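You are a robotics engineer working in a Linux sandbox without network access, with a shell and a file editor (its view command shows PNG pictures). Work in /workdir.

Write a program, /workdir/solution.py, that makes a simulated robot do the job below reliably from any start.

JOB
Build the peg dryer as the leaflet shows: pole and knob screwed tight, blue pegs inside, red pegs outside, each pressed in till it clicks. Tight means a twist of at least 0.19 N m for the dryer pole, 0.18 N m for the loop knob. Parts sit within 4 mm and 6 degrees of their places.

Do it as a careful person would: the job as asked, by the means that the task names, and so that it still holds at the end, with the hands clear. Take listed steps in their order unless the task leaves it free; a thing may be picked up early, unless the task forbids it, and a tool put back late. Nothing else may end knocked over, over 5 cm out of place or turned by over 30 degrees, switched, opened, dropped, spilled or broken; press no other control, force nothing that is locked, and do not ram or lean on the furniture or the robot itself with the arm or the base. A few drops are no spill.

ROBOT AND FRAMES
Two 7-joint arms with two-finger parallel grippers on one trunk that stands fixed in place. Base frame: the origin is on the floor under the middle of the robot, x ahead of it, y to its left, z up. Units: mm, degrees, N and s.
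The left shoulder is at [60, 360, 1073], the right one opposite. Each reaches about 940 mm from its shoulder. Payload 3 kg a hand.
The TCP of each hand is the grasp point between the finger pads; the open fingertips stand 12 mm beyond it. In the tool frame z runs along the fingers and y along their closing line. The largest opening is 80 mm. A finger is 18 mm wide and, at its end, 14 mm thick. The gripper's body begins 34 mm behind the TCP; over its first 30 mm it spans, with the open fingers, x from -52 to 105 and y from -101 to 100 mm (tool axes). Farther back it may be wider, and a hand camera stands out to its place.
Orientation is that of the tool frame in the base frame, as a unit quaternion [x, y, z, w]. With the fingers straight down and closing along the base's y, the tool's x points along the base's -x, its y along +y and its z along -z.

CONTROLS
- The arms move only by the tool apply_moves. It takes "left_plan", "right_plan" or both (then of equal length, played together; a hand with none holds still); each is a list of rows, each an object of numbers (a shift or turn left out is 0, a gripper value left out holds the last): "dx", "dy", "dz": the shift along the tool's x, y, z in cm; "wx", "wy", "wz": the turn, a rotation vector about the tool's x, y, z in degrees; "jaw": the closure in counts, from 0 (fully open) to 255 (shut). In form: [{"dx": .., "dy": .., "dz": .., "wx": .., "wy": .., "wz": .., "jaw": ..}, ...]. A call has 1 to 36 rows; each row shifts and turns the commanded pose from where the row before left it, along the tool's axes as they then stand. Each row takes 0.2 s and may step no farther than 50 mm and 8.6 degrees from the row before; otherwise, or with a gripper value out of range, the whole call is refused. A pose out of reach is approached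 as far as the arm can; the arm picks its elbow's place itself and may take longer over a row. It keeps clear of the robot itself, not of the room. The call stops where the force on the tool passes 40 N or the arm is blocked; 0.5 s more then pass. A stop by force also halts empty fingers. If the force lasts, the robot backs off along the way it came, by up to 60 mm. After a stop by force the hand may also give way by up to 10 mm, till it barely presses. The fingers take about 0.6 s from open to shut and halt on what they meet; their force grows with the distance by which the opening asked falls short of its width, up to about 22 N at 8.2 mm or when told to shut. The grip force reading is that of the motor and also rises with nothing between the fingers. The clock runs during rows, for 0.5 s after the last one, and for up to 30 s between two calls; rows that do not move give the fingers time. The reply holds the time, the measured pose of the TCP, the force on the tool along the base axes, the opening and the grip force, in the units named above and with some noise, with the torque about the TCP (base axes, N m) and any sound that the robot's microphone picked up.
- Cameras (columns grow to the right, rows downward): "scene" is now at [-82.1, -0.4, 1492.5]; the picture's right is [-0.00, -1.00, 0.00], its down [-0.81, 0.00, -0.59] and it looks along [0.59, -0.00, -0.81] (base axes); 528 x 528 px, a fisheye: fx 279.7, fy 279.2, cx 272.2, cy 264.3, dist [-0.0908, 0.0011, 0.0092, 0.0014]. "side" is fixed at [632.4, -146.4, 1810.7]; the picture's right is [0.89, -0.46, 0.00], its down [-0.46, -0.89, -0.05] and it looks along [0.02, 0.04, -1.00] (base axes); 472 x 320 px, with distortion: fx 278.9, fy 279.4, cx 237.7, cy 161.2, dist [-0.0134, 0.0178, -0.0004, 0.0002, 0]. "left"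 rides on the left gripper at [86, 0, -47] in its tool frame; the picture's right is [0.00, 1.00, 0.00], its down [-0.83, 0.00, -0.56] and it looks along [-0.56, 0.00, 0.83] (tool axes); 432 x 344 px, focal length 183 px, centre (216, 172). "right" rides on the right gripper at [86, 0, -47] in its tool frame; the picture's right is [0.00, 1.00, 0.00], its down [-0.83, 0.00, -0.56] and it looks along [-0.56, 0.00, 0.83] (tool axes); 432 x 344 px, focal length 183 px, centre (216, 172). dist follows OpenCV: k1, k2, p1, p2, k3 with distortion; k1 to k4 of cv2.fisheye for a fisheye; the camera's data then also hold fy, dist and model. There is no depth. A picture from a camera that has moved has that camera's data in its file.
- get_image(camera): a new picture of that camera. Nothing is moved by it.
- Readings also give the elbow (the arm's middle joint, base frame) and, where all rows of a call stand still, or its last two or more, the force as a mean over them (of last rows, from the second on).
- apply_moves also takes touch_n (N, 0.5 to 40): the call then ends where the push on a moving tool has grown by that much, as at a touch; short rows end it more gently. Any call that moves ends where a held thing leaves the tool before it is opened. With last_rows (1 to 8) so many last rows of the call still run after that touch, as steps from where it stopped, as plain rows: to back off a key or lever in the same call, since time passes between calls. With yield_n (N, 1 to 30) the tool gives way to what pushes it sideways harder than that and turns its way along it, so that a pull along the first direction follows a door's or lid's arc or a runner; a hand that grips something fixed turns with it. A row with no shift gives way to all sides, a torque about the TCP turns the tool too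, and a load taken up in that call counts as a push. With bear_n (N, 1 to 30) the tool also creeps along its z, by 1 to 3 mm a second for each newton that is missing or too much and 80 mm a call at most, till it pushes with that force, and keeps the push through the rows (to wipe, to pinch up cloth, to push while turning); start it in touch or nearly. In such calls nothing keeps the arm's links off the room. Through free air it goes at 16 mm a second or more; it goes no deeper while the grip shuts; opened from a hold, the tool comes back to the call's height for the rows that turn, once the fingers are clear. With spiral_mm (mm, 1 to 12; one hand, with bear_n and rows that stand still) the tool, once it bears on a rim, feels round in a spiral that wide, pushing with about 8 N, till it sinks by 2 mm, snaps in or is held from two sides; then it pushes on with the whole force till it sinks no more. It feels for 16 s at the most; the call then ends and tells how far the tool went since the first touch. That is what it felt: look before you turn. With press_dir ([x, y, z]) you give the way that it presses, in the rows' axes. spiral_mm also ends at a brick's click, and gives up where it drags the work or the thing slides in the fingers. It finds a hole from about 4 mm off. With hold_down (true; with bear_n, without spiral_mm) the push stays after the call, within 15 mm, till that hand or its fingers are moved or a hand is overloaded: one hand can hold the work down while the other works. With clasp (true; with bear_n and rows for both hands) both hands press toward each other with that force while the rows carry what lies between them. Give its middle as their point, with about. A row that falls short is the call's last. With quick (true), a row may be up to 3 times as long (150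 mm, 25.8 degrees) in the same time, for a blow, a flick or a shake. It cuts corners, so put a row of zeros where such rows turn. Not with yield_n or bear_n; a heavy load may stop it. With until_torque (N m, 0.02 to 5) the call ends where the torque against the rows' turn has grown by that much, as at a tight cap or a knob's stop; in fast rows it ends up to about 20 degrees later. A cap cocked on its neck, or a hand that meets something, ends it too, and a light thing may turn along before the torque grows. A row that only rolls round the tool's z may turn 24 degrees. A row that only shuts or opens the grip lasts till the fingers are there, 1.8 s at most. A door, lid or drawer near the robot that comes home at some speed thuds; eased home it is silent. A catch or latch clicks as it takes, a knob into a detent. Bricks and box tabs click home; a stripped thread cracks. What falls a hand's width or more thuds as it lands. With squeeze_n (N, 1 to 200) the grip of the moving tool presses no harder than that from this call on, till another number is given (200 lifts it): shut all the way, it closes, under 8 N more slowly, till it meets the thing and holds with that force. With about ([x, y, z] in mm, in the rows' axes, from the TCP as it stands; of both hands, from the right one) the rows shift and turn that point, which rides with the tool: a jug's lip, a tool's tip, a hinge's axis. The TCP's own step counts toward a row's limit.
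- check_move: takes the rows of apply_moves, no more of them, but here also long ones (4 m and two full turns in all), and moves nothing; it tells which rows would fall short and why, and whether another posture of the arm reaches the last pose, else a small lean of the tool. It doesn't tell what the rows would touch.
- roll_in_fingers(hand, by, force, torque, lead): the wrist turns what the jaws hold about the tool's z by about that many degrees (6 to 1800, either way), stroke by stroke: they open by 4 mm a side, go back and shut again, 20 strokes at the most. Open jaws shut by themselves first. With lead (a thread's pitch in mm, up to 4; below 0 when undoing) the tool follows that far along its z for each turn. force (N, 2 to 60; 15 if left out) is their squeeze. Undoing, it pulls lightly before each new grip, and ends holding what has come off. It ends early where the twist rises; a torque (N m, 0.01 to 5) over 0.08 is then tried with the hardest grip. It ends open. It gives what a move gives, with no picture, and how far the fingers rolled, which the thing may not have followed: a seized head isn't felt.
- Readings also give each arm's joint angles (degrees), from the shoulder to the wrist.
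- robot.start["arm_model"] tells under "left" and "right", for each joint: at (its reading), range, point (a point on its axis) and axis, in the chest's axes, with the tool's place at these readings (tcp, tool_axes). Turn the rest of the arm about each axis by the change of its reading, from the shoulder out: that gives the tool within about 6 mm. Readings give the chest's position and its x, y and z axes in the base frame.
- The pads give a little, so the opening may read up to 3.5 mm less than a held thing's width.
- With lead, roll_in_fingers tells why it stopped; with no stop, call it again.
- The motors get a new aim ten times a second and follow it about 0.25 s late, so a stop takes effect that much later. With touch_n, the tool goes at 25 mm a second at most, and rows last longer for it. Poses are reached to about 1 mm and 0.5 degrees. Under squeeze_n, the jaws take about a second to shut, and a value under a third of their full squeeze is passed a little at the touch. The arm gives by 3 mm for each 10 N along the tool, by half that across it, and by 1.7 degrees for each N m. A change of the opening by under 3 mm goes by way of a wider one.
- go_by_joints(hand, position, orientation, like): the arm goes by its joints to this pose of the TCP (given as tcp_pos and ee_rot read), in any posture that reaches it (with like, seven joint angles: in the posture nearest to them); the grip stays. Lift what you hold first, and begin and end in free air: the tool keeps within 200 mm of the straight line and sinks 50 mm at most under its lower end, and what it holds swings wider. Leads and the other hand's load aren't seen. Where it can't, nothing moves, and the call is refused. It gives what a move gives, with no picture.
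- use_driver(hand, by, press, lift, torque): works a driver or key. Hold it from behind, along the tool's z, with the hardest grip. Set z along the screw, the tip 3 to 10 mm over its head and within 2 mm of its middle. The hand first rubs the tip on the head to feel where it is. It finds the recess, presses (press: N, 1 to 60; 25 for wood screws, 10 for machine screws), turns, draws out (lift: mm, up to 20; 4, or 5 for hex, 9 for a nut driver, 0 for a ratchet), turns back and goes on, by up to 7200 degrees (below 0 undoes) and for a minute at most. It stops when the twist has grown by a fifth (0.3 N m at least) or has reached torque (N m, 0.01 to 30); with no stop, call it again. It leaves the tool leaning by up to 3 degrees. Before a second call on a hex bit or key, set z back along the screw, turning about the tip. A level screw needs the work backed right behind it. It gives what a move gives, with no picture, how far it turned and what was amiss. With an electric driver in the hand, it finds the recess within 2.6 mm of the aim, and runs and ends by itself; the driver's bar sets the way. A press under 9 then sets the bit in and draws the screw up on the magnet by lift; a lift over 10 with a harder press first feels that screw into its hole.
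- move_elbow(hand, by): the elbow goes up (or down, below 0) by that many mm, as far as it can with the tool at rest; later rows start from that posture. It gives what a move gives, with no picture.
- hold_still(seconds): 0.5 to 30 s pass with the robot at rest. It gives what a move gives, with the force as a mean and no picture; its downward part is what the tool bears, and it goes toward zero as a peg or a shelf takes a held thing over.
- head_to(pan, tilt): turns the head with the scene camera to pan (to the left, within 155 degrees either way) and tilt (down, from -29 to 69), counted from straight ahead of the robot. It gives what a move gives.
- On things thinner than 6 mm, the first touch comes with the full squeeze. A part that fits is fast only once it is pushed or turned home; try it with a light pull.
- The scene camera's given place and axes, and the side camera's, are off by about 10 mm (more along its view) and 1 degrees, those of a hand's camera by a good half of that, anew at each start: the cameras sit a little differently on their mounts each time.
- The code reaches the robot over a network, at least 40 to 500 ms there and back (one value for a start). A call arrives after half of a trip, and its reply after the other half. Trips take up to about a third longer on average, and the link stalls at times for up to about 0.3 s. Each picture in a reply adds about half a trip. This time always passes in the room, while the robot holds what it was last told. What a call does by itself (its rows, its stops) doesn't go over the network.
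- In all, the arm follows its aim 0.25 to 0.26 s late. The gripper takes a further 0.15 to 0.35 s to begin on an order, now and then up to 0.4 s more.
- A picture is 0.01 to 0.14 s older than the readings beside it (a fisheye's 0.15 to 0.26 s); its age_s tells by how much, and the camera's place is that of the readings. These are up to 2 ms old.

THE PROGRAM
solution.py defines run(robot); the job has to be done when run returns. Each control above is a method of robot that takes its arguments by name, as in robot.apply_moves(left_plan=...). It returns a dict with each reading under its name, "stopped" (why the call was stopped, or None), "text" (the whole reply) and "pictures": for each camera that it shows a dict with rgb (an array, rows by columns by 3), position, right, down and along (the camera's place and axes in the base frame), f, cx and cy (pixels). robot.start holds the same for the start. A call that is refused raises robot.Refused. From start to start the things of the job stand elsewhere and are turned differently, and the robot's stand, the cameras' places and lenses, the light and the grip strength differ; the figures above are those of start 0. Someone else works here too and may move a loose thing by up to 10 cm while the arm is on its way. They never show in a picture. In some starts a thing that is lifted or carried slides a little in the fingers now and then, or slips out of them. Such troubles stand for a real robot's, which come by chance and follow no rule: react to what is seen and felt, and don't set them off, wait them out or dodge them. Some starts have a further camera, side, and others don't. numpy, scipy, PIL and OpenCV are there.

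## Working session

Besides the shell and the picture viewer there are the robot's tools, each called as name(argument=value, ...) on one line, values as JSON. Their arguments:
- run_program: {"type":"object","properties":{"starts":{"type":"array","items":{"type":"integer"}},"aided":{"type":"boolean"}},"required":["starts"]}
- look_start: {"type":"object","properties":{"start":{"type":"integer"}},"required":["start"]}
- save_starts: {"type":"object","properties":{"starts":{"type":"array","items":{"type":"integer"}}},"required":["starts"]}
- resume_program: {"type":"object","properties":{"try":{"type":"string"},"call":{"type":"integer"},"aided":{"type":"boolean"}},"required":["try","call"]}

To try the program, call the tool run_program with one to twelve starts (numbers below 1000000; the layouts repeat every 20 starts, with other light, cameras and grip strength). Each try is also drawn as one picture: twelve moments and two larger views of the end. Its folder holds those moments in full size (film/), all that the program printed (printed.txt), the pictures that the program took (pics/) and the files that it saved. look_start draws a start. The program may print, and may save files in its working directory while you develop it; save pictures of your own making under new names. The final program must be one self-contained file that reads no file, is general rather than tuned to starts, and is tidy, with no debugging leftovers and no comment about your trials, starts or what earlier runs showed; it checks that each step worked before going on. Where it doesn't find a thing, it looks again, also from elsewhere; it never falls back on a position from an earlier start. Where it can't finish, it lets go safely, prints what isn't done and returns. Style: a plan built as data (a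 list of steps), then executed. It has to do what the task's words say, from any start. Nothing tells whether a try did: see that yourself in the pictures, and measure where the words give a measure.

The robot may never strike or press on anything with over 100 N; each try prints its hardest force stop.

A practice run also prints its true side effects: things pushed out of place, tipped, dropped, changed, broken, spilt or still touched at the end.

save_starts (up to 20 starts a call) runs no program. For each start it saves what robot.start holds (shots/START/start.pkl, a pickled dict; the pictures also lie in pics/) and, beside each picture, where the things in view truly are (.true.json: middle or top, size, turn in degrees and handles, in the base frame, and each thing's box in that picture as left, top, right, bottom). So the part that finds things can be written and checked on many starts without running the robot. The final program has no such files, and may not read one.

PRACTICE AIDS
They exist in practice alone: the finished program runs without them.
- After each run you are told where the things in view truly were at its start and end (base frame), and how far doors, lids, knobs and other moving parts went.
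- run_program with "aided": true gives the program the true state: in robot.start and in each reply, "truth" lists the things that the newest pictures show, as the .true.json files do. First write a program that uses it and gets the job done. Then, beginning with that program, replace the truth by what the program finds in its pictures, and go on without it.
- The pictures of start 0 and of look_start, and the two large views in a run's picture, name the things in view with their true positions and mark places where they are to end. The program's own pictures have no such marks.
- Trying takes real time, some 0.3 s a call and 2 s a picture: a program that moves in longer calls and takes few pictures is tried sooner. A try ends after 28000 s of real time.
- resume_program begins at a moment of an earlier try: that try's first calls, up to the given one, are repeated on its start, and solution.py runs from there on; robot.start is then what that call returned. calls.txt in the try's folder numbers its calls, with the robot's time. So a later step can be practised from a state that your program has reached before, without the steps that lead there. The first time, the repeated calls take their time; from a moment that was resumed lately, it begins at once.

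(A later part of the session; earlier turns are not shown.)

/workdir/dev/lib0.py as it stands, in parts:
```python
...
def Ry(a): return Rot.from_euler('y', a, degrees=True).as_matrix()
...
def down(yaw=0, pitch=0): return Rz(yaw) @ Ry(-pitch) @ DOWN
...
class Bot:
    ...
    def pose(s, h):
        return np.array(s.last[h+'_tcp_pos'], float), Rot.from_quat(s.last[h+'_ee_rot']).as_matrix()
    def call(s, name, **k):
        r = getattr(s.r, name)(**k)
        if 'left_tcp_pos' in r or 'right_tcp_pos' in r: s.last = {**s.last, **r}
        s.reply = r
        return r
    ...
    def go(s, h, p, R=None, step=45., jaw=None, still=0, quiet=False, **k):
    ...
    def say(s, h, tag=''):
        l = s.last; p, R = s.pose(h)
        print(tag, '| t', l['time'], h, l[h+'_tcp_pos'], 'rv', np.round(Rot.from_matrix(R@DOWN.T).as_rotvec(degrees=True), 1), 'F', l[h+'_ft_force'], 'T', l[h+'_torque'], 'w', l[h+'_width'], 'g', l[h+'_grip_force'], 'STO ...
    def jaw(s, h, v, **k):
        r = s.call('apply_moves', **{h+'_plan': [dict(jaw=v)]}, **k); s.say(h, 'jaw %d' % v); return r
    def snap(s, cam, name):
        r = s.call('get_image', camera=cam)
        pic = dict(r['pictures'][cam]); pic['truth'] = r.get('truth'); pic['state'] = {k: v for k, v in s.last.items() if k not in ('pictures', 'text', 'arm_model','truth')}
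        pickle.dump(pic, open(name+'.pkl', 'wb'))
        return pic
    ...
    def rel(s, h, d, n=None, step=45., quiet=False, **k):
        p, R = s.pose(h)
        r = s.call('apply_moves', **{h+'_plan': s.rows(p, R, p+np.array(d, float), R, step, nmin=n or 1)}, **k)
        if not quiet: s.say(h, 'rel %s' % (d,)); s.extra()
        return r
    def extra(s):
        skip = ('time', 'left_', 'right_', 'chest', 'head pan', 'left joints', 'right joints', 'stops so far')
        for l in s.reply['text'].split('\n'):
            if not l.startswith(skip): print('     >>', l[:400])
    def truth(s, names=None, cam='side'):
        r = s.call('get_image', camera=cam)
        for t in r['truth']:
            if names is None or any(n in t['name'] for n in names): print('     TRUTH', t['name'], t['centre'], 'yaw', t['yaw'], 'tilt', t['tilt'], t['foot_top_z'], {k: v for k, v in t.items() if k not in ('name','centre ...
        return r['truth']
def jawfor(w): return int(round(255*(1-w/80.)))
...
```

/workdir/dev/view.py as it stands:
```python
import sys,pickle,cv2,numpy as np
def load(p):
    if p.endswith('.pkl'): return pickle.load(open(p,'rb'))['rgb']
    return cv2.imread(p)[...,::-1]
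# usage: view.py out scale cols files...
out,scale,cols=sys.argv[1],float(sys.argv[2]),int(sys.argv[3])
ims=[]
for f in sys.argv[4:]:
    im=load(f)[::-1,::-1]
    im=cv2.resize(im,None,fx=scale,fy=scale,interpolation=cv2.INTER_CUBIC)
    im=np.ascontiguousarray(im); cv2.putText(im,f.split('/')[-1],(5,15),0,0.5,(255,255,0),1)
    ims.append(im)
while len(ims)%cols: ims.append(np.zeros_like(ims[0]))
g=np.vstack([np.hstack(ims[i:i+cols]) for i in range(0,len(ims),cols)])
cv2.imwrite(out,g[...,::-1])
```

resume_program(try="runs/012_start6", call=218, aided=true)

```text
start 6: the program ran to its end; ended at 317 s after 66 calls; force stops 0; side effects: none; picture: runs/013_start6/film.png
truly, at the start (base frame, mm): weighted foot middle [760.0, -20.0, 767.0], turned -90.0 degrees; drip dish middle [820.0, -245.0, 758.0], turned -90.0 degrees; square hub middle [630.0, 145.0, 760.0], turned -90.0 degrees; lock disc middle [630.0, 240.0, 753.0], turned -90.0 degrees; dryer arm middle [717.0, 260.0, 766.0], turned -90.0 degrees; dryer arm middle [769.0, 260.0, 766.0], turned -90.0 degrees; dryer arm middle [821.0, 260.0, 766.0], turned -90.0 degrees; dryer arm middle [873.0, 260.0, 766.0], turned -90.0 degrees; dryer pole middle [830.0, -395.0, 855.0], turned -90.0 degrees; loop knob middle [630.0, 330.0, 770.0], turned -90.0 degrees; fork peg middle [622.0, -352.0, 790.0], turned -90.0 degrees; fork peg middle [667.0, -352.0, 790.0], turned -90.0 degrees; fork peg middle [622.0, -262.0, 790.0], turned -90.0 degrees; fork peg middle [667.0, -217.0, 790.0], turned -90.0 degrees; fork peg middle [622.0, -307.0, 790.0], turned -90.0 degrees; fork peg middle [667.0, -307.0, 790.0], turned -90.0 degrees
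truly, at the end (base frame, mm): weighted foot middle [665.0, -30.0, 767.0], turned -92.0 degrees; drip dish middle [664.0, -30.0, 772.0], turned -93.0 degrees; square hub middle [665.0, -30.0, 922.0], turned -90.0 degrees; lock disc middle [630.0, 240.0, 753.0], turned -90.0 degrees; dryer arm middle [592.0, -30.0, 928.0], turned -180.0 degrees; dryer arm middle [739.0, -29.0, 928.0], turned 0.0 degrees; dryer arm middle [821.0, 260.0, 766.0], turned -90.0 degrees; dryer arm middle [873.0, 260.0, 766.0], turned -90.0 degrees; dryer pole middle [665.0, -30.0, 870.0], turned 123.0 degrees; loop knob middle [630.0, 330.0, 770.0], turned -90.0 degrees; fork peg middle [622.0, -352.0, 790.0], turned -90.0 degrees; fork peg middle [667.0, -352.0, 790.0], turned -90.0 degrees; fork peg middle [622.0, -262.0, 790.0], turned -90.0 degrees; fork peg middle [667.0, -217.0, 790.0], turned -90.0 degrees; fork peg middle [622.0, -307.0, 790.0], turned -90.0 degrees; fork peg middle [667.0, -307.0, 790.0], turned -90.0 degrees
 0.3  -0.1 -89.7] F [0.2, 0.4, -0.1] T [0.0, -0.02, -0.03] w 21.5 g 24.1 
rel [0, 0, 60] | t 303.5 left [768.8, 279.8, 837.9] rv [  0.3  -0.1 -89.6] F [0.6, 0.5, -0.5] T [-0.02, 0.0, 0.0] w 21.5 g 23.6 
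go [ 729.  279. 1020.] | t 305.4 left [729.3, 278.8, 1020.7] rv [ -0.1   0.3 -90.2] F [0.5, 0.3, -0.6] T [-0.02, 0.04, 0.0] w 21.5 g 24.2 
go [ 720.   -29.5 1020. ] | t 308.6 left [719.8, -29.5, 1020.3] rv [ 0.1 -0.1 -0.3] F [0.3, 0.1, -0.6] T [-0.04, 0.03, -0.03] w 21.5 g 23.7 
go [720.  -29.5 975. ] | t 309.9 left [720.7, -30.6, 974.8] rv [ 0.1 -0.1  0. ] F [0.8, 0.4, -0.2] T [0.0, 0.01, 0.02] w 21.5 g 23.9 
go [720.  -29.5 965. ] | t 311.3 left [719.9, -28.6, 964.6] rv [-0.2  0.   0.3] F [0.1, -0.2, 0.6] T [-0.03, -0.02, -0.01] w 21.5 g 23.9 
     TRUTH square hub [665.0, -30.0, 923.0] yaw -91.0 tilt 4 [910.0, 936.0] {}
     TRUTH dryer arm [591.0, -29.0, 924.0] yaw 179.0 tilt 7 [903.0, 946.0] {}
     TRUTH dryer arm [740.0, -29.0, 953.0] yaw 0.0 tilt 0 [938.0, 968.0] {}
     TRUTH dryer arm [821.0, 260.0, 766.0] yaw -90.0 tilt 0 [752.0, 781.0] {}
     TRUTH dryer arm [873.0, 260.0, 766.0] yaw -90.0 tilt 0 [752.0, 781.0] {}
rel [0, 0, np.float64(-26.600000000000023)] | t 313.9 left [719.4, -29.2, 942.3] rv [-0.2  0.1  0.3] F [-1.5, -0.1, 1.1] T [0.01, 0.05, -0.02] w 21.5 g 24.0 STOP
     >> stopped in row 7 (left hand): the force on the tool changed by as much as was asked; the commanded pose now lies on the row's line, as far along as the tool got
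     TRUTH square hub [666.0, -30.0, 922.0] yaw -90.0 tilt 0 [911.0, 933.0] {}
     TRUTH dryer arm [592.0, -30.0, 928.0] yaw -180.0 tilt 3 [910.0, 946.0] {}
     TRUTH dryer arm [739.0, -29.0, 930.0] yaw 0.0 tilt 0 [916.0, 945.0] {}
     TRUTH dryer arm [821.0, 260.0, 766.0] yaw -90.0 tilt 0 [752.0, 781.0] {}
     TRUTH dryer arm [873.0, 260.0, 766.0] yaw -90.0 tilt 0 [752.0, 781.0] {}
jaw 134 | t 315.3 left [720.5, -29.3, 942.2] rv [-0.2  0.1  0.3] F [0.5, 0.3, 0.3] T [-0.01, 0.01, 0.01] w 38.5 g 0.0 
rel [0, 0, 70] | t 316.5 left [719.9, -28.5, 1012.4] rv [-0.2  0.   0.3] F [-0.3, 0.0, -0.2] T [0.02, 0.0, 0.0] w 38.5 g 0.0 
     TRUTH square hub [665.0, -30.0, 922.0] yaw -90.0 tilt 0 [911.0, 933.0] {}
     TRUTH dryer arm [592.0, -30.0, 928.0] yaw -180.0 tilt 3 [910.0, 946.0] {}
     TRUTH dryer arm [739.0, -29.0, 928.0] yaw 0.0 tilt 3 [910.0, 946.0] {}
     TRUTH dryer arm [821.0, 260.0, 766.0] yaw -90.0 tilt 0 [752.0, 781.0] {}
     TRUTH dryer arm [873.0, 260.0, 766.0] yaw -90.0 tilt 0 [752.0, 781.0] {}
```

```bash
cd /workdir; cut -c1-220 runs/013_start6/printed.txt | grep -v "821.0\|873.0" | head -62; python3 dev/view.py pics/a.png 1.1 4 runs/013_start6/{hubJ,hubK,arm0A,arm0B,arm0D,arm0E,arm0F,arm0G,arm0H,arm0I,arm0K,arm1F,arm1G,arm1H,arm1I,arm1K}.pkl; tail -2 runs/013_start6/calls.txt
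```

```text
go [665.  -29.5 996. ] | t 243.8 left [665.6, -28.8, 996.0] rv [-0.1 -0.1 -0.2] F [-0.2, -0.1, -0.7] T [0.02, 0.01, 0.01] w 55.5 g 23.9 
go [665.  -29.5 990. ] | t 244.7 left [664.0, -30.2, 989.8] rv [-0.1 -0.1 -0.2] F [0.1, 0.6, 0.6] T [0.01, 0.0, -0.02] w 55.5 g 23.8 
rel [0, 0, np.float64(-59.799999999999955)] | t 248.4 left [664.5, -31.2, 935.3] rv [ 0.  -0.1 -0.2] F [-0.7, 0.1, -0.1] T [0.03, -0.02, 0.04] w 55.5 g 23.9 STOP
     >> stopped in row 15 (left hand): the force on the tool changed by as much as was asked; the commanded pose now lies on the row's line, as far along as the tool got
     TRUTH weighted foot [665.0, -31.0, 767.0] yaw -93.0 tilt 0 [749.0, 785.0] {}
     TRUTH square hub [664.0, -31.0, 922.0] yaw -90.0 tilt 0 [911.0, 933.0] {}
     TRUTH dryer pole [665.0, -31.0, 870.0] yaw 123.0 tilt 0 [771.0, 968.0] {}
jaw 0 | t 250.2 left [664.5, -31.2, 935.3] rv [ 0.  -0.1 -0.2] F [1.2, 0.3, 0.1] T [0.0, -0.02, 0.01] w 79.5 g 0.0 
rel [0, 0, 50] | t 251.5 left [664.4, -31.1, 984.7] rv [ 0.  -0.1 -0.2] F [-0.3, -0.6, -0.7] T [0.03, 0.0, -0.02] w 79.5 g 0.0 
     TRUTH weighted foot [665.0, -31.0, 767.0] yaw -93.0 tilt 0 [749.0, 785.0] {}
     TRUTH square hub [664.0, -31.0, 922.0] yaw -90.0 tilt 0 [911.0, 933.0] {}
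     TRUTH dryer pole [665.0, -31.0, 870.0] yaw 123.0 tilt 0 [771.0, 968.0] {}
go [ 677.  279. 1010.] | t 254.9 left [675.6, 279.2, 1010.2] rv [ -0.3  -0.1 -89.8] F [0.4, 0.3, -0.4] T [0.02, 0.02, -0.01] w 38.2 g 0.1 
go [717.2 279.  838. ] | t 256.5 left [717.1, 281.1, 837.9] rv [ -0.1   0.1 -90. ] F [1.0, 0.5, -0.6] T [0.0, 0.01, 0.01] w 38.2 g 0.0 
go [717.2 279.  793. ] | t 257.7 left [717.7, 278.8, 792.9] rv [  0.4   0.3 -89.8] F [0.2, 0.6, -1.0] T [0.0, 0.03, 0.0] w 38.2 g 0.1 
go [717.2 279.  778. ] | t 258.7 left [717.9, 278.1, 777.8] rv [  0.1  -0.3 -90. ] F [0.3, 0.1, -0.2] T [0.02, 0.01, -0.02] w 38.2 g 0.1 
jaw 255 | t 260.2 left [717.8, 278.3, 777.7] rv [ -0.   -0.1 -90. ] F [0.2, -0.7, 0.8] T [-0.02, 0.02, -0.01] w 21.5 g 23.6 
rel [0, 0, 60] | t 261.4 left [717.2, 279.2, 837.2] rv [ -0.   -0.1 -90. ] F [-0.2, -0.4, -1.7] T [-0.02, 0.0, 0.0] w 21.5 g 23.4 
go [ 677.  279. 1020.] | t 263.2 left [676.5, 278.8, 1021.4] rv [ -0.   -0.1 -90. ] F [0.6, 0.1, -1.1] T [-0.01, 0.02, -0.02] w 21.5 g 23.8 
go [ 610.   -29.5 1020. ] | t 266.4 left [610.4, -30.0, 1020.4] rv [  0.2  -0.2 180. ] F [0.1, 0.4, 1.5] T [-0.03, 0.03, 0.01] w 21.5 g 24.0 
go [610.  -29.5 975. ] | t 267.7 left [610.1, -29.3, 975.5] rv [  -0.2   -0.  -179.9] F [-0.9, 0.4, 0.3] T [-0.02, 0.0, 0.02] w 21.5 g 23.9 
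go [610.  -29.5 965. ] | t 268.7 left [610.1, -29.6, 964.9] rv [  -0.2   -0.  -179.9] F [-0.4, -0.4, -0.6] T [0.0, -0.04, 0.02] w 21.5 g 24.2 
     TRUTH square hub [664.0, -31.0, 922.0] yaw -90.0 tilt 0 [911.0, 933.0] {}
     TRUTH dryer arm [592.0, -29.0, 953.0] yaw -180.0 tilt 0 [939.0, 968.0] {}
     TRUTH dryer arm [769.0, 260.0, 766.0] yaw -90.0 tilt 0 [752.0, 781.0] {}
rel [0, 0, np.float64(-26.899999999999977)] | t 270.4 left [609.9, -29.3, 958.8] rv [  -0.4   -0.  -179.9] F [0.1, -0.1, 0.0] T [0.01, -0.01, 0.03] w 21.5 g 23.9 STOP
     >> stopped in row 3 (left hand): the force on the tool changed by as much as was asked; the commanded pose now lies on the row's line, as far along as the tool got
spiral | t 289.0 left [608.1, -30.3, 938.7] rv [   2.5   -0.4 -179.2] F [5.2, -1.4, 6.4] T [-0.02, -0.25, -0.11] w 21.5 g 23.9 
     >> the left tool went since the first touch: [-2.1, -0.2, -2.9]
rel [0, 0, np.float64(-0.7000000000000455)] | t 289.9 left [607.2, -29.8, 938.7] rv [   2.3   -0.5 -179.6] F [6.9, -1.6, 6.8] T [-0.04, -0.26, -0.1] w 21.5 g 23.7 
     TRUTH square hub [664.0, -30.0, 924.0] yaw -91.0 tilt 4 [910.0, 937.0] {}
     TRUTH dryer arm [590.0, -30.0, 926.0] yaw -180.0 tilt 5 [907.0, 946.0] {}
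     TRUTH dryer arm [769.0, 260.0, 766.0] yaw -90.0 tilt 0 [752.0, 781.0] {}
jaw 134 | t 292.4 left [608.2, -29.4, 938.6] rv [   2.3   -0.5 -179.6] F [-0.1, 0.3, 0.1] T [-0.01, -0.01, 0.03] w 38.4 g 0.1 
rel [0, 0, 70] | t 293.7 left [604.8, -30.7, 1004.8] rv [   1.1   -0.  -179.8] F [-0.1, -0.1, -0.6] T [-0.03, 0.02, -0.01] w 38.4 g 0.1 
     TRUTH square hub [665.0, -30.0, 923.0] yaw -91.0 tilt 4 [910.0, 936.0] {}
     TRUTH dryer arm [591.0, -29.0, 924.0] yaw 179.0 tilt 7 [903.0, 946.0] {}
     TRUTH dryer arm [769.0, 260.0, 766.0] yaw -90.0 tilt 0 [752.0, 781.0] {}
go [ 729.  279. 1010.] | t 297.1 left [730.0, 278.7, 1010.0] rv [  0.1  -0.  -90. ] F [0.5, -0.9, 1.3] T [0.02, -0.01, -0.01] w 38.4 g 0.0 
go [769.2 279.  838. ] | t 298.7 left [770.7, 277.8, 836.6] rv [  0.3  -0.1 -90.2] F [0.3, 0.2, 0.2] T [0.01, 0.03, 0.04] w 38.4 g 0.0 
go [769.2 279.  793. ] | t 299.8 left [768.7, 279.5, 793.6] rv [ -0.5  -0.1 -90.2] F [0.1, -0.2, -0.2] T [0.0, -0.02, 0.02] w 38.4 g 0.0 
go [769.2 279.  778. ] | t 300.9 left [769.0, 279.6, 778.7] rv [  0.3  -0.1 -89.7] F [0.3, -0.4, 0.3] T [-0.01, -0.02, -0.02] w 38.4 g 0.1 
jaw 255 | t 302.3 left [768.9, 279.6, 778.4] rv [  0.3  -0.1 -89.7] F [0.2, 0.4, -0.1] T [0.0, -0.02, -0.03] w 21.5 g 24.1 
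rel [0, 0, 60] | t 303.5 left [768.8, 279.8, 837.9] rv [  0.3  -0.1 -89.6] F [0.6, 0.5, -0.5] T [-0.02, 0.0, 0.0] w 21.5 g 23.6 
go [ 729.  279. 1020.] | t 305.4 left [729.3, 278.8, 1020.7] rv [ -0.1   0.3 -90.2] F [0.5, 0.3, -0.6] T [-0.02, 0.04, 0.0] w 21.5 g 24.2 
go [ 720.   -29.5 1020. ] | t 308.6 left [719.8, -29.5, 1020.3] rv [ 0.1 -0.1 -0.3] F [0.3, 0.1, -0.6] T [-0.04, 0.03, -0.03] w 21.5 g 23.7 
go [720.  -29.5 975. ] | t 309.9 left [720.7, -30.6, 974.8] rv [ 0.1 -0.1  0. ] F [0.8, 0.4, -0.2] T [0.0, 0.01, 0.02] w 21.5 g 23.9 
go [720.  -29.5 965. ] | t 311.3 left [719.9, -28.6, 964.6] rv [-0.2  0.   0.3] F [0.1, -0.2, 0.6] T [-0.03, -0.02, -0.01] w 21.5 g 23.9 
     TRUTH square hub [665.0, -30.0, 923.0] yaw -91.0 tilt 4 [910.0, 936.0] {}
     TRUTH dryer arm [591.0, -29.0, 924.0] yaw 179.0 tilt 7 [903.0, 946.0] {}
     TRUTH dryer arm [740.0, -29.0, 953.0] yaw 0.0 tilt 0 [938.0, 968.0] {}
rel [0, 0, np.float64(-26.600000000000023)] | t 313.9 left [719.4, -29.2, 942.3] rv [-0.2  0.1  0.3] F [-1.5, -0.1, 1.1] T [0.01, 0.05, -0.02] w 21.5 g 24.0 STOP
     >> stopped in row 7 (left hand): the force on the tool changed by as much as was asked; the commanded pose now lies on the row's line, as far along as the tool got
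     TRUTH square hub [666.0, -30.0, 922.0] yaw -90.0 tilt 0 [911.0, 933.0] {}
     TRUTH dryer arm [592.0, -30.0, 928.0] yaw -180.0 tilt 3 [910.0, 946.0] {}
     TRUTH dryer arm [739.0, -29.0, 930.0] yaw 0.0 tilt 0 [916.0, 945.0] {}
jaw 134 | t 315.3 left [720.5, -29.3, 942.2] rv [-0.2  0.1  0.3] F [0.5, 0.3, 0.3] T [-0.01, 0.01, 0.01] w 38.5 g 0.0 
rel [0, 0, 70] | t 316.5 left [719.9, -28.5, 1012.4] rv [-0.2  0.   0.3] F [-0.3, 0.0, -0.2] T [0.02, 0.0, 0.0] w 38.5 g 0.0 
     TRUTH square hub [665.0, -30.0, 922.0] yaw -90.0 tilt 0 [911.0, 933.0] {}
     TRUTH dryer arm [592.0, -30.0, 928.0] yaw -180.0 tilt 3 [910.0, 946.0] {}
     TRUTH dryer arm [739.0, -29.0, 928.0] yaw 0.0 tilt 3 [910.0, 946.0] {}
283 316.6 s get_image
284 316.8 s get_image
```

View /workdir/pics/a.png

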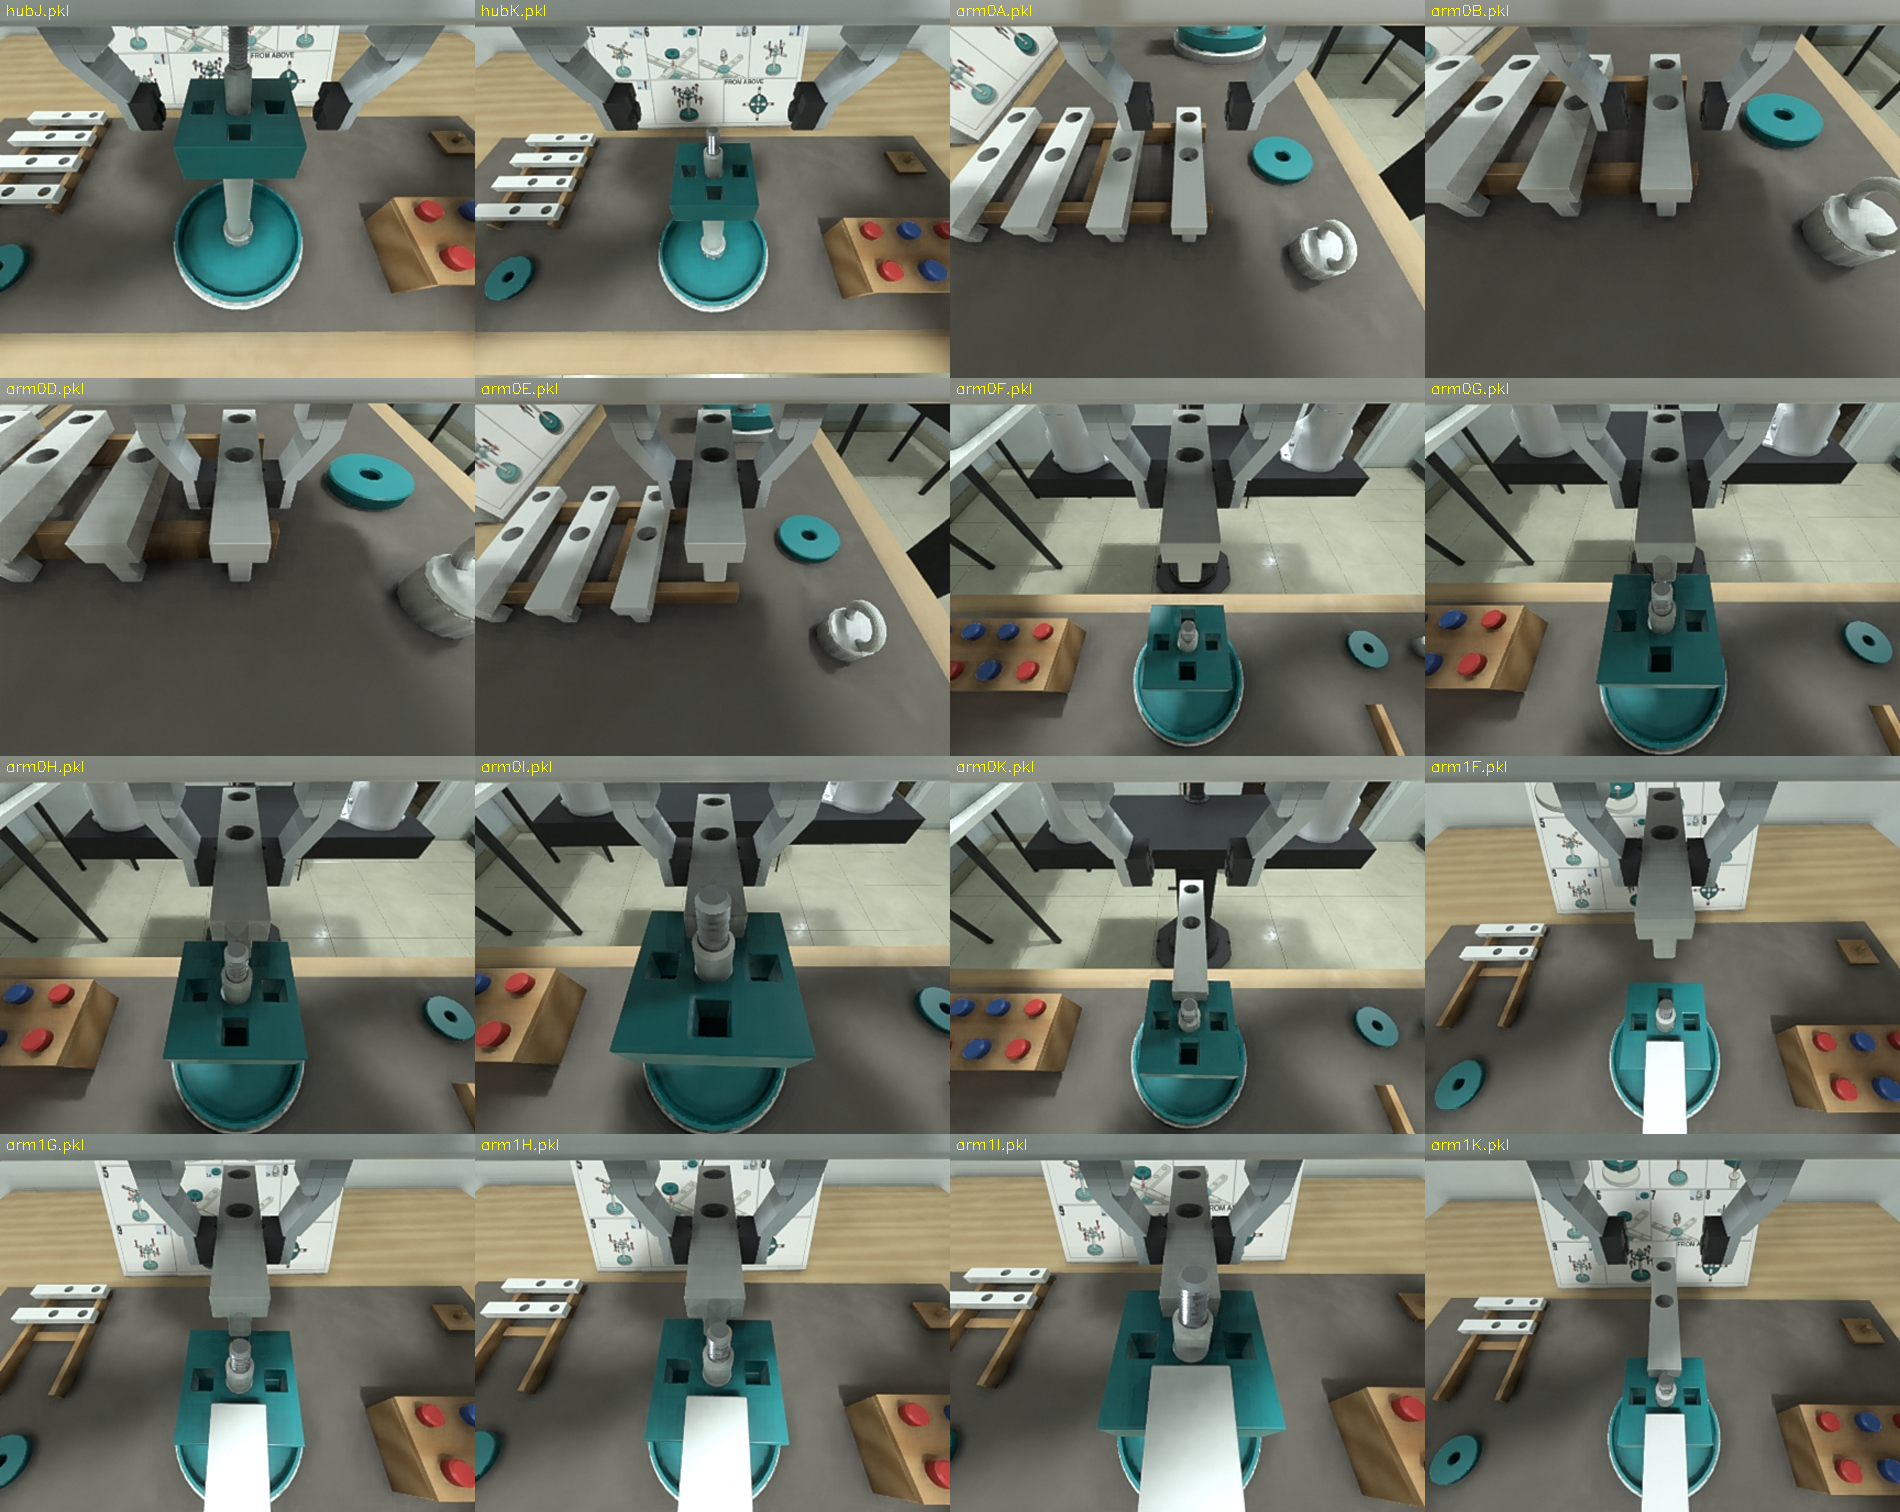

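```bash
cd /workdir; cat > dev/e11.py <<'E'
def lower(b,h,z,touch=4):
    p,R=b.pose(h); d=z-p[2]
    r=b.rel(h,[0,0,d],n=int(abs(d)/4)+1,touch_n=touch)
    return b.pose(h)[0][2]
def spiral(b,h,bear=6,mm=3):
    r=b.call('apply_moves',**{h+'_plan':[dict(dx=0.)]*4},bear_n=bear,spiral_mm=mm); b.say(h,'spiral'); b.extra()
def run(robot):
    b = Bot(robot); h = 'left'
    C=np.array([665.3,-29.3])
    for i,(x,a) in enumerate(((821,-90),(800,72))):
        if i==1:
            R=Ry(-15)@down(-90)
            g=np.array([873.2,261+18,778.])
            b.go(h,[760,g[1],1010],down(-90),jaw=jawfor(44))
            b.go(h,g-R[:,2]*60,R); b.snap(h,'leanA')
            b.go(h,g-R[:,2]*15,R); b.go(h,g,R); b.snap(h,'leanB'); b.jaw(h,255); b.snap(h,'leanC'); b.truth(['arm'])
            b.rel(h,[0,0,5]); b.rel(h,[-73,0,0],step=20); b.truth(['arm']); b.snap(h,'leanD'); lower(b,h,775,2); b.jaw(h,jawfor(44)); b.rel(h,-R[:,2]*50)
            tr=b.truth(['arm']); q=[t for t in tr if 'arm' in t['name'] and t['centre'][2]<800][0]; x=q['centre'][0]; print(q)
        g=np.array([x+0.2,261+18,778.])
        if i==0: b.go(h,[x-40,g[1],1010],down(-90),jaw=jawfor(38))
        b.go(h,g+[0,0,60],down(-90),jaw=jawfor(38)); b.snap(h,'arm%dA'%i)
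        b.go(h,g+[0,0,15],down(-90)); b.snap(h,'arm%dB'%i); b.go(h,g,down(-90)); b.snap(h,'arm%dC'%i)
        b.jaw(h,255); b.snap(h,'arm%dD'%i); b.rel(h,[0,0,60]); b.snap(h,'arm%dE'%i)
        b.go(h,[x-40,g[1],1020],down(-90))
        u=np.array([np.cos(np.radians(a)),np.sin(np.radians(a))])
        b.go(h,[*(C+u*55),1020],down(a)); b.snap(h,'arm%dF'%i)
        b.go(h,[*(C+u*55),975],down(a)); b.snap(h,'arm%dG'%i)
        b.go(h,[*(C+u*55),965],down(a)); b.snap(h,'arm%dH'%i); b.truth(['hub','arm'])
        z=lower(b,h,938)
        if z>950:
            spiral(b,h,4); z=lower(b,h,938)
        b.truth(['hub','arm']); b.snap(h,'arm%dI'%i)
        if i==0:
            b.call('apply_moves',left_plan=[dict(wz=3.)]*6,about=[55,0,0]); b.say(h,'spin'); b.truth(['hub','arm'])
        b.jaw(h,jawfor(38)); b.snap(h,'arm%dJ'%i); b.rel(h,[0,0,70]); b.truth(['hub','arm']); b.snap(h,'arm%dK'%i)
    g=np.array([630.2,241,762.5]); Y=-63
    b.go(h,[630,241,1010],down(Y),jaw=0)
    b.go(h,g+[0,0,60],down(Y)); b.snap(h,'discA'); b.go(h,g+[0,0,15],down(Y)); b.snap(h,'discB'); b.go(h,g,down(Y)); b.jaw(h,255); b.snap(h,'discC')
    b.go(h,[630,241,1010],down(Y)); b.go(h,[*(C+[8,-16]),1020],down(Y)); b.snap(h,'discD')
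    b.go(h,[*C,1000],down(Y)); b.snap(h,'discE');b.go(h,[*C,988],down(Y)); b.snap(h,'discF')
    z=lower(b,h,955)
    if z>963: spiral(b,h,5); z=lower(b,h,955)
    b.truth(['hub','arm','disc']); b.snap(h,'discG'); b.jaw(h,0); b.rel(h,[0,0,50]); b.truth(['hub','arm','disc']); b.snap(h,'discH')
    g=np.array([630.2,331,763]); Y=75
    b.go(h,[630,331,1010],down(Y),jaw=jawfor(50))
    b.go(h,g+[0,0,70],down(Y)); b.snap(h,'knobA'); b.go(h,g+[0,0,35],down(Y)); b.snap(h,'knobB'); b.go(h,g,down(Y),step=15); b.snap(h,'knobC'); b.jaw(h,255); b.snap(h,'knobD')
    b.go(h,[630,331,1020],down(Y)); b.go(h,[*C,1020],down(Y)); b.snap(h,'knobE'); b.go(h,[*C,998],down(Y)); b.snap(h,'knobF'); b.go(h,[*C,988],down(Y)); b.snap(h,'knobG'); b.truth(['knob','pole'])
E
cat dev/lib0.py dev/e11.py > solution.py
```

```text
(no output)
```

resume_program(try="runs/013_start6", call=284, aided=true)

```text
start 6: the program ran to its end; ended at 426 s after 113 calls; force stops 3, the hardest at 40 N; side effects: dryer nut is still touched; picture: runs/014_start6/film.png
truly, at the start (base frame, mm): weighted foot middle [760.0, -20.0, 767.0], turned -90.0 degrees; drip dish middle [820.0, -245.0, 758.0], turned -90.0 degrees; square hub middle [630.0, 145.0, 760.0], turned -90.0 degrees; lock disc middle [630.0, 240.0, 753.0], turned -90.0 degrees; dryer arm middle [717.0, 260.0, 766.0], turned -90.0 degrees; dryer arm middle [769.0, 260.0, 766.0], turned -90.0 degrees; dryer arm middle [821.0, 260.0, 766.0], turned -90.0 degrees; dryer arm middle [873.0, 260.0, 766.0], turned -90.0 degrees; dryer pole middle [830.0, -395.0, 855.0], turned -90.0 degrees; loop knob middle [630.0, 330.0, 770.0], turned -90.0 degrees; fork peg middle [622.0, -352.0, 790.0], turned -90.0 degrees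; fork peg middle [667.0, -352.0, 790.0], turned -90.0 degrees; fork peg middle [622.0, -262.0, 790.0], turned -90.0 degrees; fork peg middle [667.0, -217.0, 790.0], turned -90.0 degrees; fork peg middle [622.0, -307.0, 790.0], turned -90.0 degrees; fork peg middle [667.0, -307.0, 790.0], turned -90.0 degrees
truly, at the end (base frame, mm): weighted foot middle [665.0, -31.0, 767.0], turned -93.0 degrees; drip dish middle [664.0, -30.0, 772.0], turned -93.0 degrees; square hub middle [665.0, -31.0, 923.0], turned -91.0 degrees; lock disc middle [665.0, -31.0, 948.0], turned -90.0 degrees; dryer arm middle [591.0, -30.0, 925.0], turned 179.0 degrees; dryer arm middle [731.0, 259.0, 766.0], turned -93.0 degrees; dryer arm middle [760.0, 258.0, 766.0], turned -94.0 degrees; dryer arm middle [800.0, 261.0, 766.0], turned -90.0 degrees; dryer pole middle [665.0, -31.0, 870.0], turned 123.0 degrees; loop knob middle [666.0, -29.0, 994.0], turned -90.0 degrees; fork peg middle [622.0, -352.0, 790.0], turned -90.0 degrees; fork peg middle [667.0, -352.0, 790.0], turned -90.0 degrees; fork peg middle [622.0, -262.0, 790.0], turned -90.0 degrees; fork peg middle [667.0, -217.0, 790.0], turned -90.0 degrees; fork peg middle [622.0, -307.0, 790.0], turned -90.0 degrees; fork peg middle [667.0, -307.0, 790.0], turned -90.0 degrees
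1.0 tilt 2 [911.0, 935.0] {}
     TRUTH lock disc [664.0, -31.0, 950.0] yaw -90.0 tilt 1 [944.0, 955.0] {}
     TRUTH dryer arm [591.0, -30.0, 929.0] yaw 179.0 tilt 2 [912.0, 945.0] {}
     TRUTH dryer arm [731.0, 259.0, 766.0] yaw -93.0 tilt 0 [752.0, 781.0] {}
     TRUTH dryer arm [760.0, 258.0, 766.0] yaw -94.0 tilt 0 [752.0, 781.0] {}
     TRUTH dryer arm [800.0, 261.0, 766.0] yaw -90.0 tilt 0 [752.0, 781.0] {}
jaw 0 | t 407.1 left [663.2, -31.9, 958.3] rv [  0.1   0.2 -63.5] F [-0.6, 0.1, -0.2] T [0.01, -0.01, 0.04] w 79.9 g 0.1 
rel [0, 0, 50] | t 408.1 left [663.2, -31.9, 1007.7] rv [  0.1   0.1 -63.5] F [0.5, 0.4, -0.8] T [0.03, -0.02, 0.01] w 79.9 g 0.0 
     TRUTH square hub [665.0, -31.0, 923.0] yaw -91.0 tilt 3 [910.0, 936.0] {}
     TRUTH lock disc [665.0, -31.0, 948.0] yaw -90.0 tilt 12 [938.0, 958.0] {}
     TRUTH dryer arm [591.0, -30.0, 925.0] yaw 179.0 tilt 7 [903.0, 946.0] {}
     TRUTH dryer arm [731.0, 259.0, 766.0] yaw -93.0 tilt 0 [752.0, 781.0] {}
     TRUTH dryer arm [760.0, 258.0, 766.0] yaw -94.0 tilt 0 [752.0, 781.0] {}
     TRUTH dryer arm [800.0, 261.0, 766.0] yaw -90.0 tilt 0 [752.0, 781.0] {}
go [ 630  331 1010] | t 413.0 left [629.3, 330.1, 1011.0] rv [-0.2  0.2 75. ] F [-0.3, 1.1, 0.6] T [0.05, 0.01, 0.01] w 50.2 g 0.2 
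go [630.2 331.  833. ] | t 414.4 left [629.3, 332.6, 833.3] rv [ 0.2 -0.2 74.9] F [0.1, 0.1, 1.1] T [0.04, -0.03, 0.04] w 50.2 g 0.1 
go [630.2 331.  798. ] | t 415.7 left [631.9, 331.8, 796.8] rv [-0.1  0.1 75. ] F [0.5, 0.5, 0.2] T [-0.06, -0.01, -0.02] w 50.2 g 0.1 
go [630.2 331.  763. ] | t 417.1 left [628.6, 330.3, 763.7] rv [ 0.4 -0.1 75. ] F [-0.1, -1.2, 0.0] T [0.02, -0.03, 0.01] w 50.2 g 0.0 
jaw 255 | t 418.5 left [628.7, 330.0, 764.1] rv [ 0.4 -0.1 74.9] F [0.4, 0.7, 0.0] T [0.0, -0.02, 0.03] w 28.6 g 24.4 
go [ 630  331 1020] | t 420.6 left [629.3, 333.5, 1019.9] rv [-0.2  0.1 75. ] F [-0.2, 0.8, -0.5] T [-0.03, 0.02, -0.03] w 28.6 g 23.9 
go [ 665.3  -29.3 1020. ] | t 423.0 left [666.8, -30.7, 1019.8] rv [ 0.1 -0.1 75. ] F [0.1, 0.1, 0.3] T [0.01, 0.01, 0.01] w 28.6 g 24.0 
go [665.3 -29.3 998. ] | t 424.0 left [665.5, -28.8, 998.1] rv [-0.1  0.  75. ] F [0.1, 0.5, 0.4] T [0.01, 0.01, 0.01] w 28.6 g 24.3 
go [665.3 -29.3 988. ] | t 425.1 left [665.9, -29.2, 988.1] rv [-0.1  0.  75. ] F [0.3, 0.7, -0.1] T [0.0, -0.05, 0.01] w 28.6 g 24.1 
     TRUTH dryer pole [665.0, -31.0, 870.0] yaw 123.0 tilt 0 [771.0, 968.0] {}
     TRUTH loop knob [666.0, -29.0, 994.0] yaw -90.0 tilt 0 [973.0, 1016.0] {}
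```

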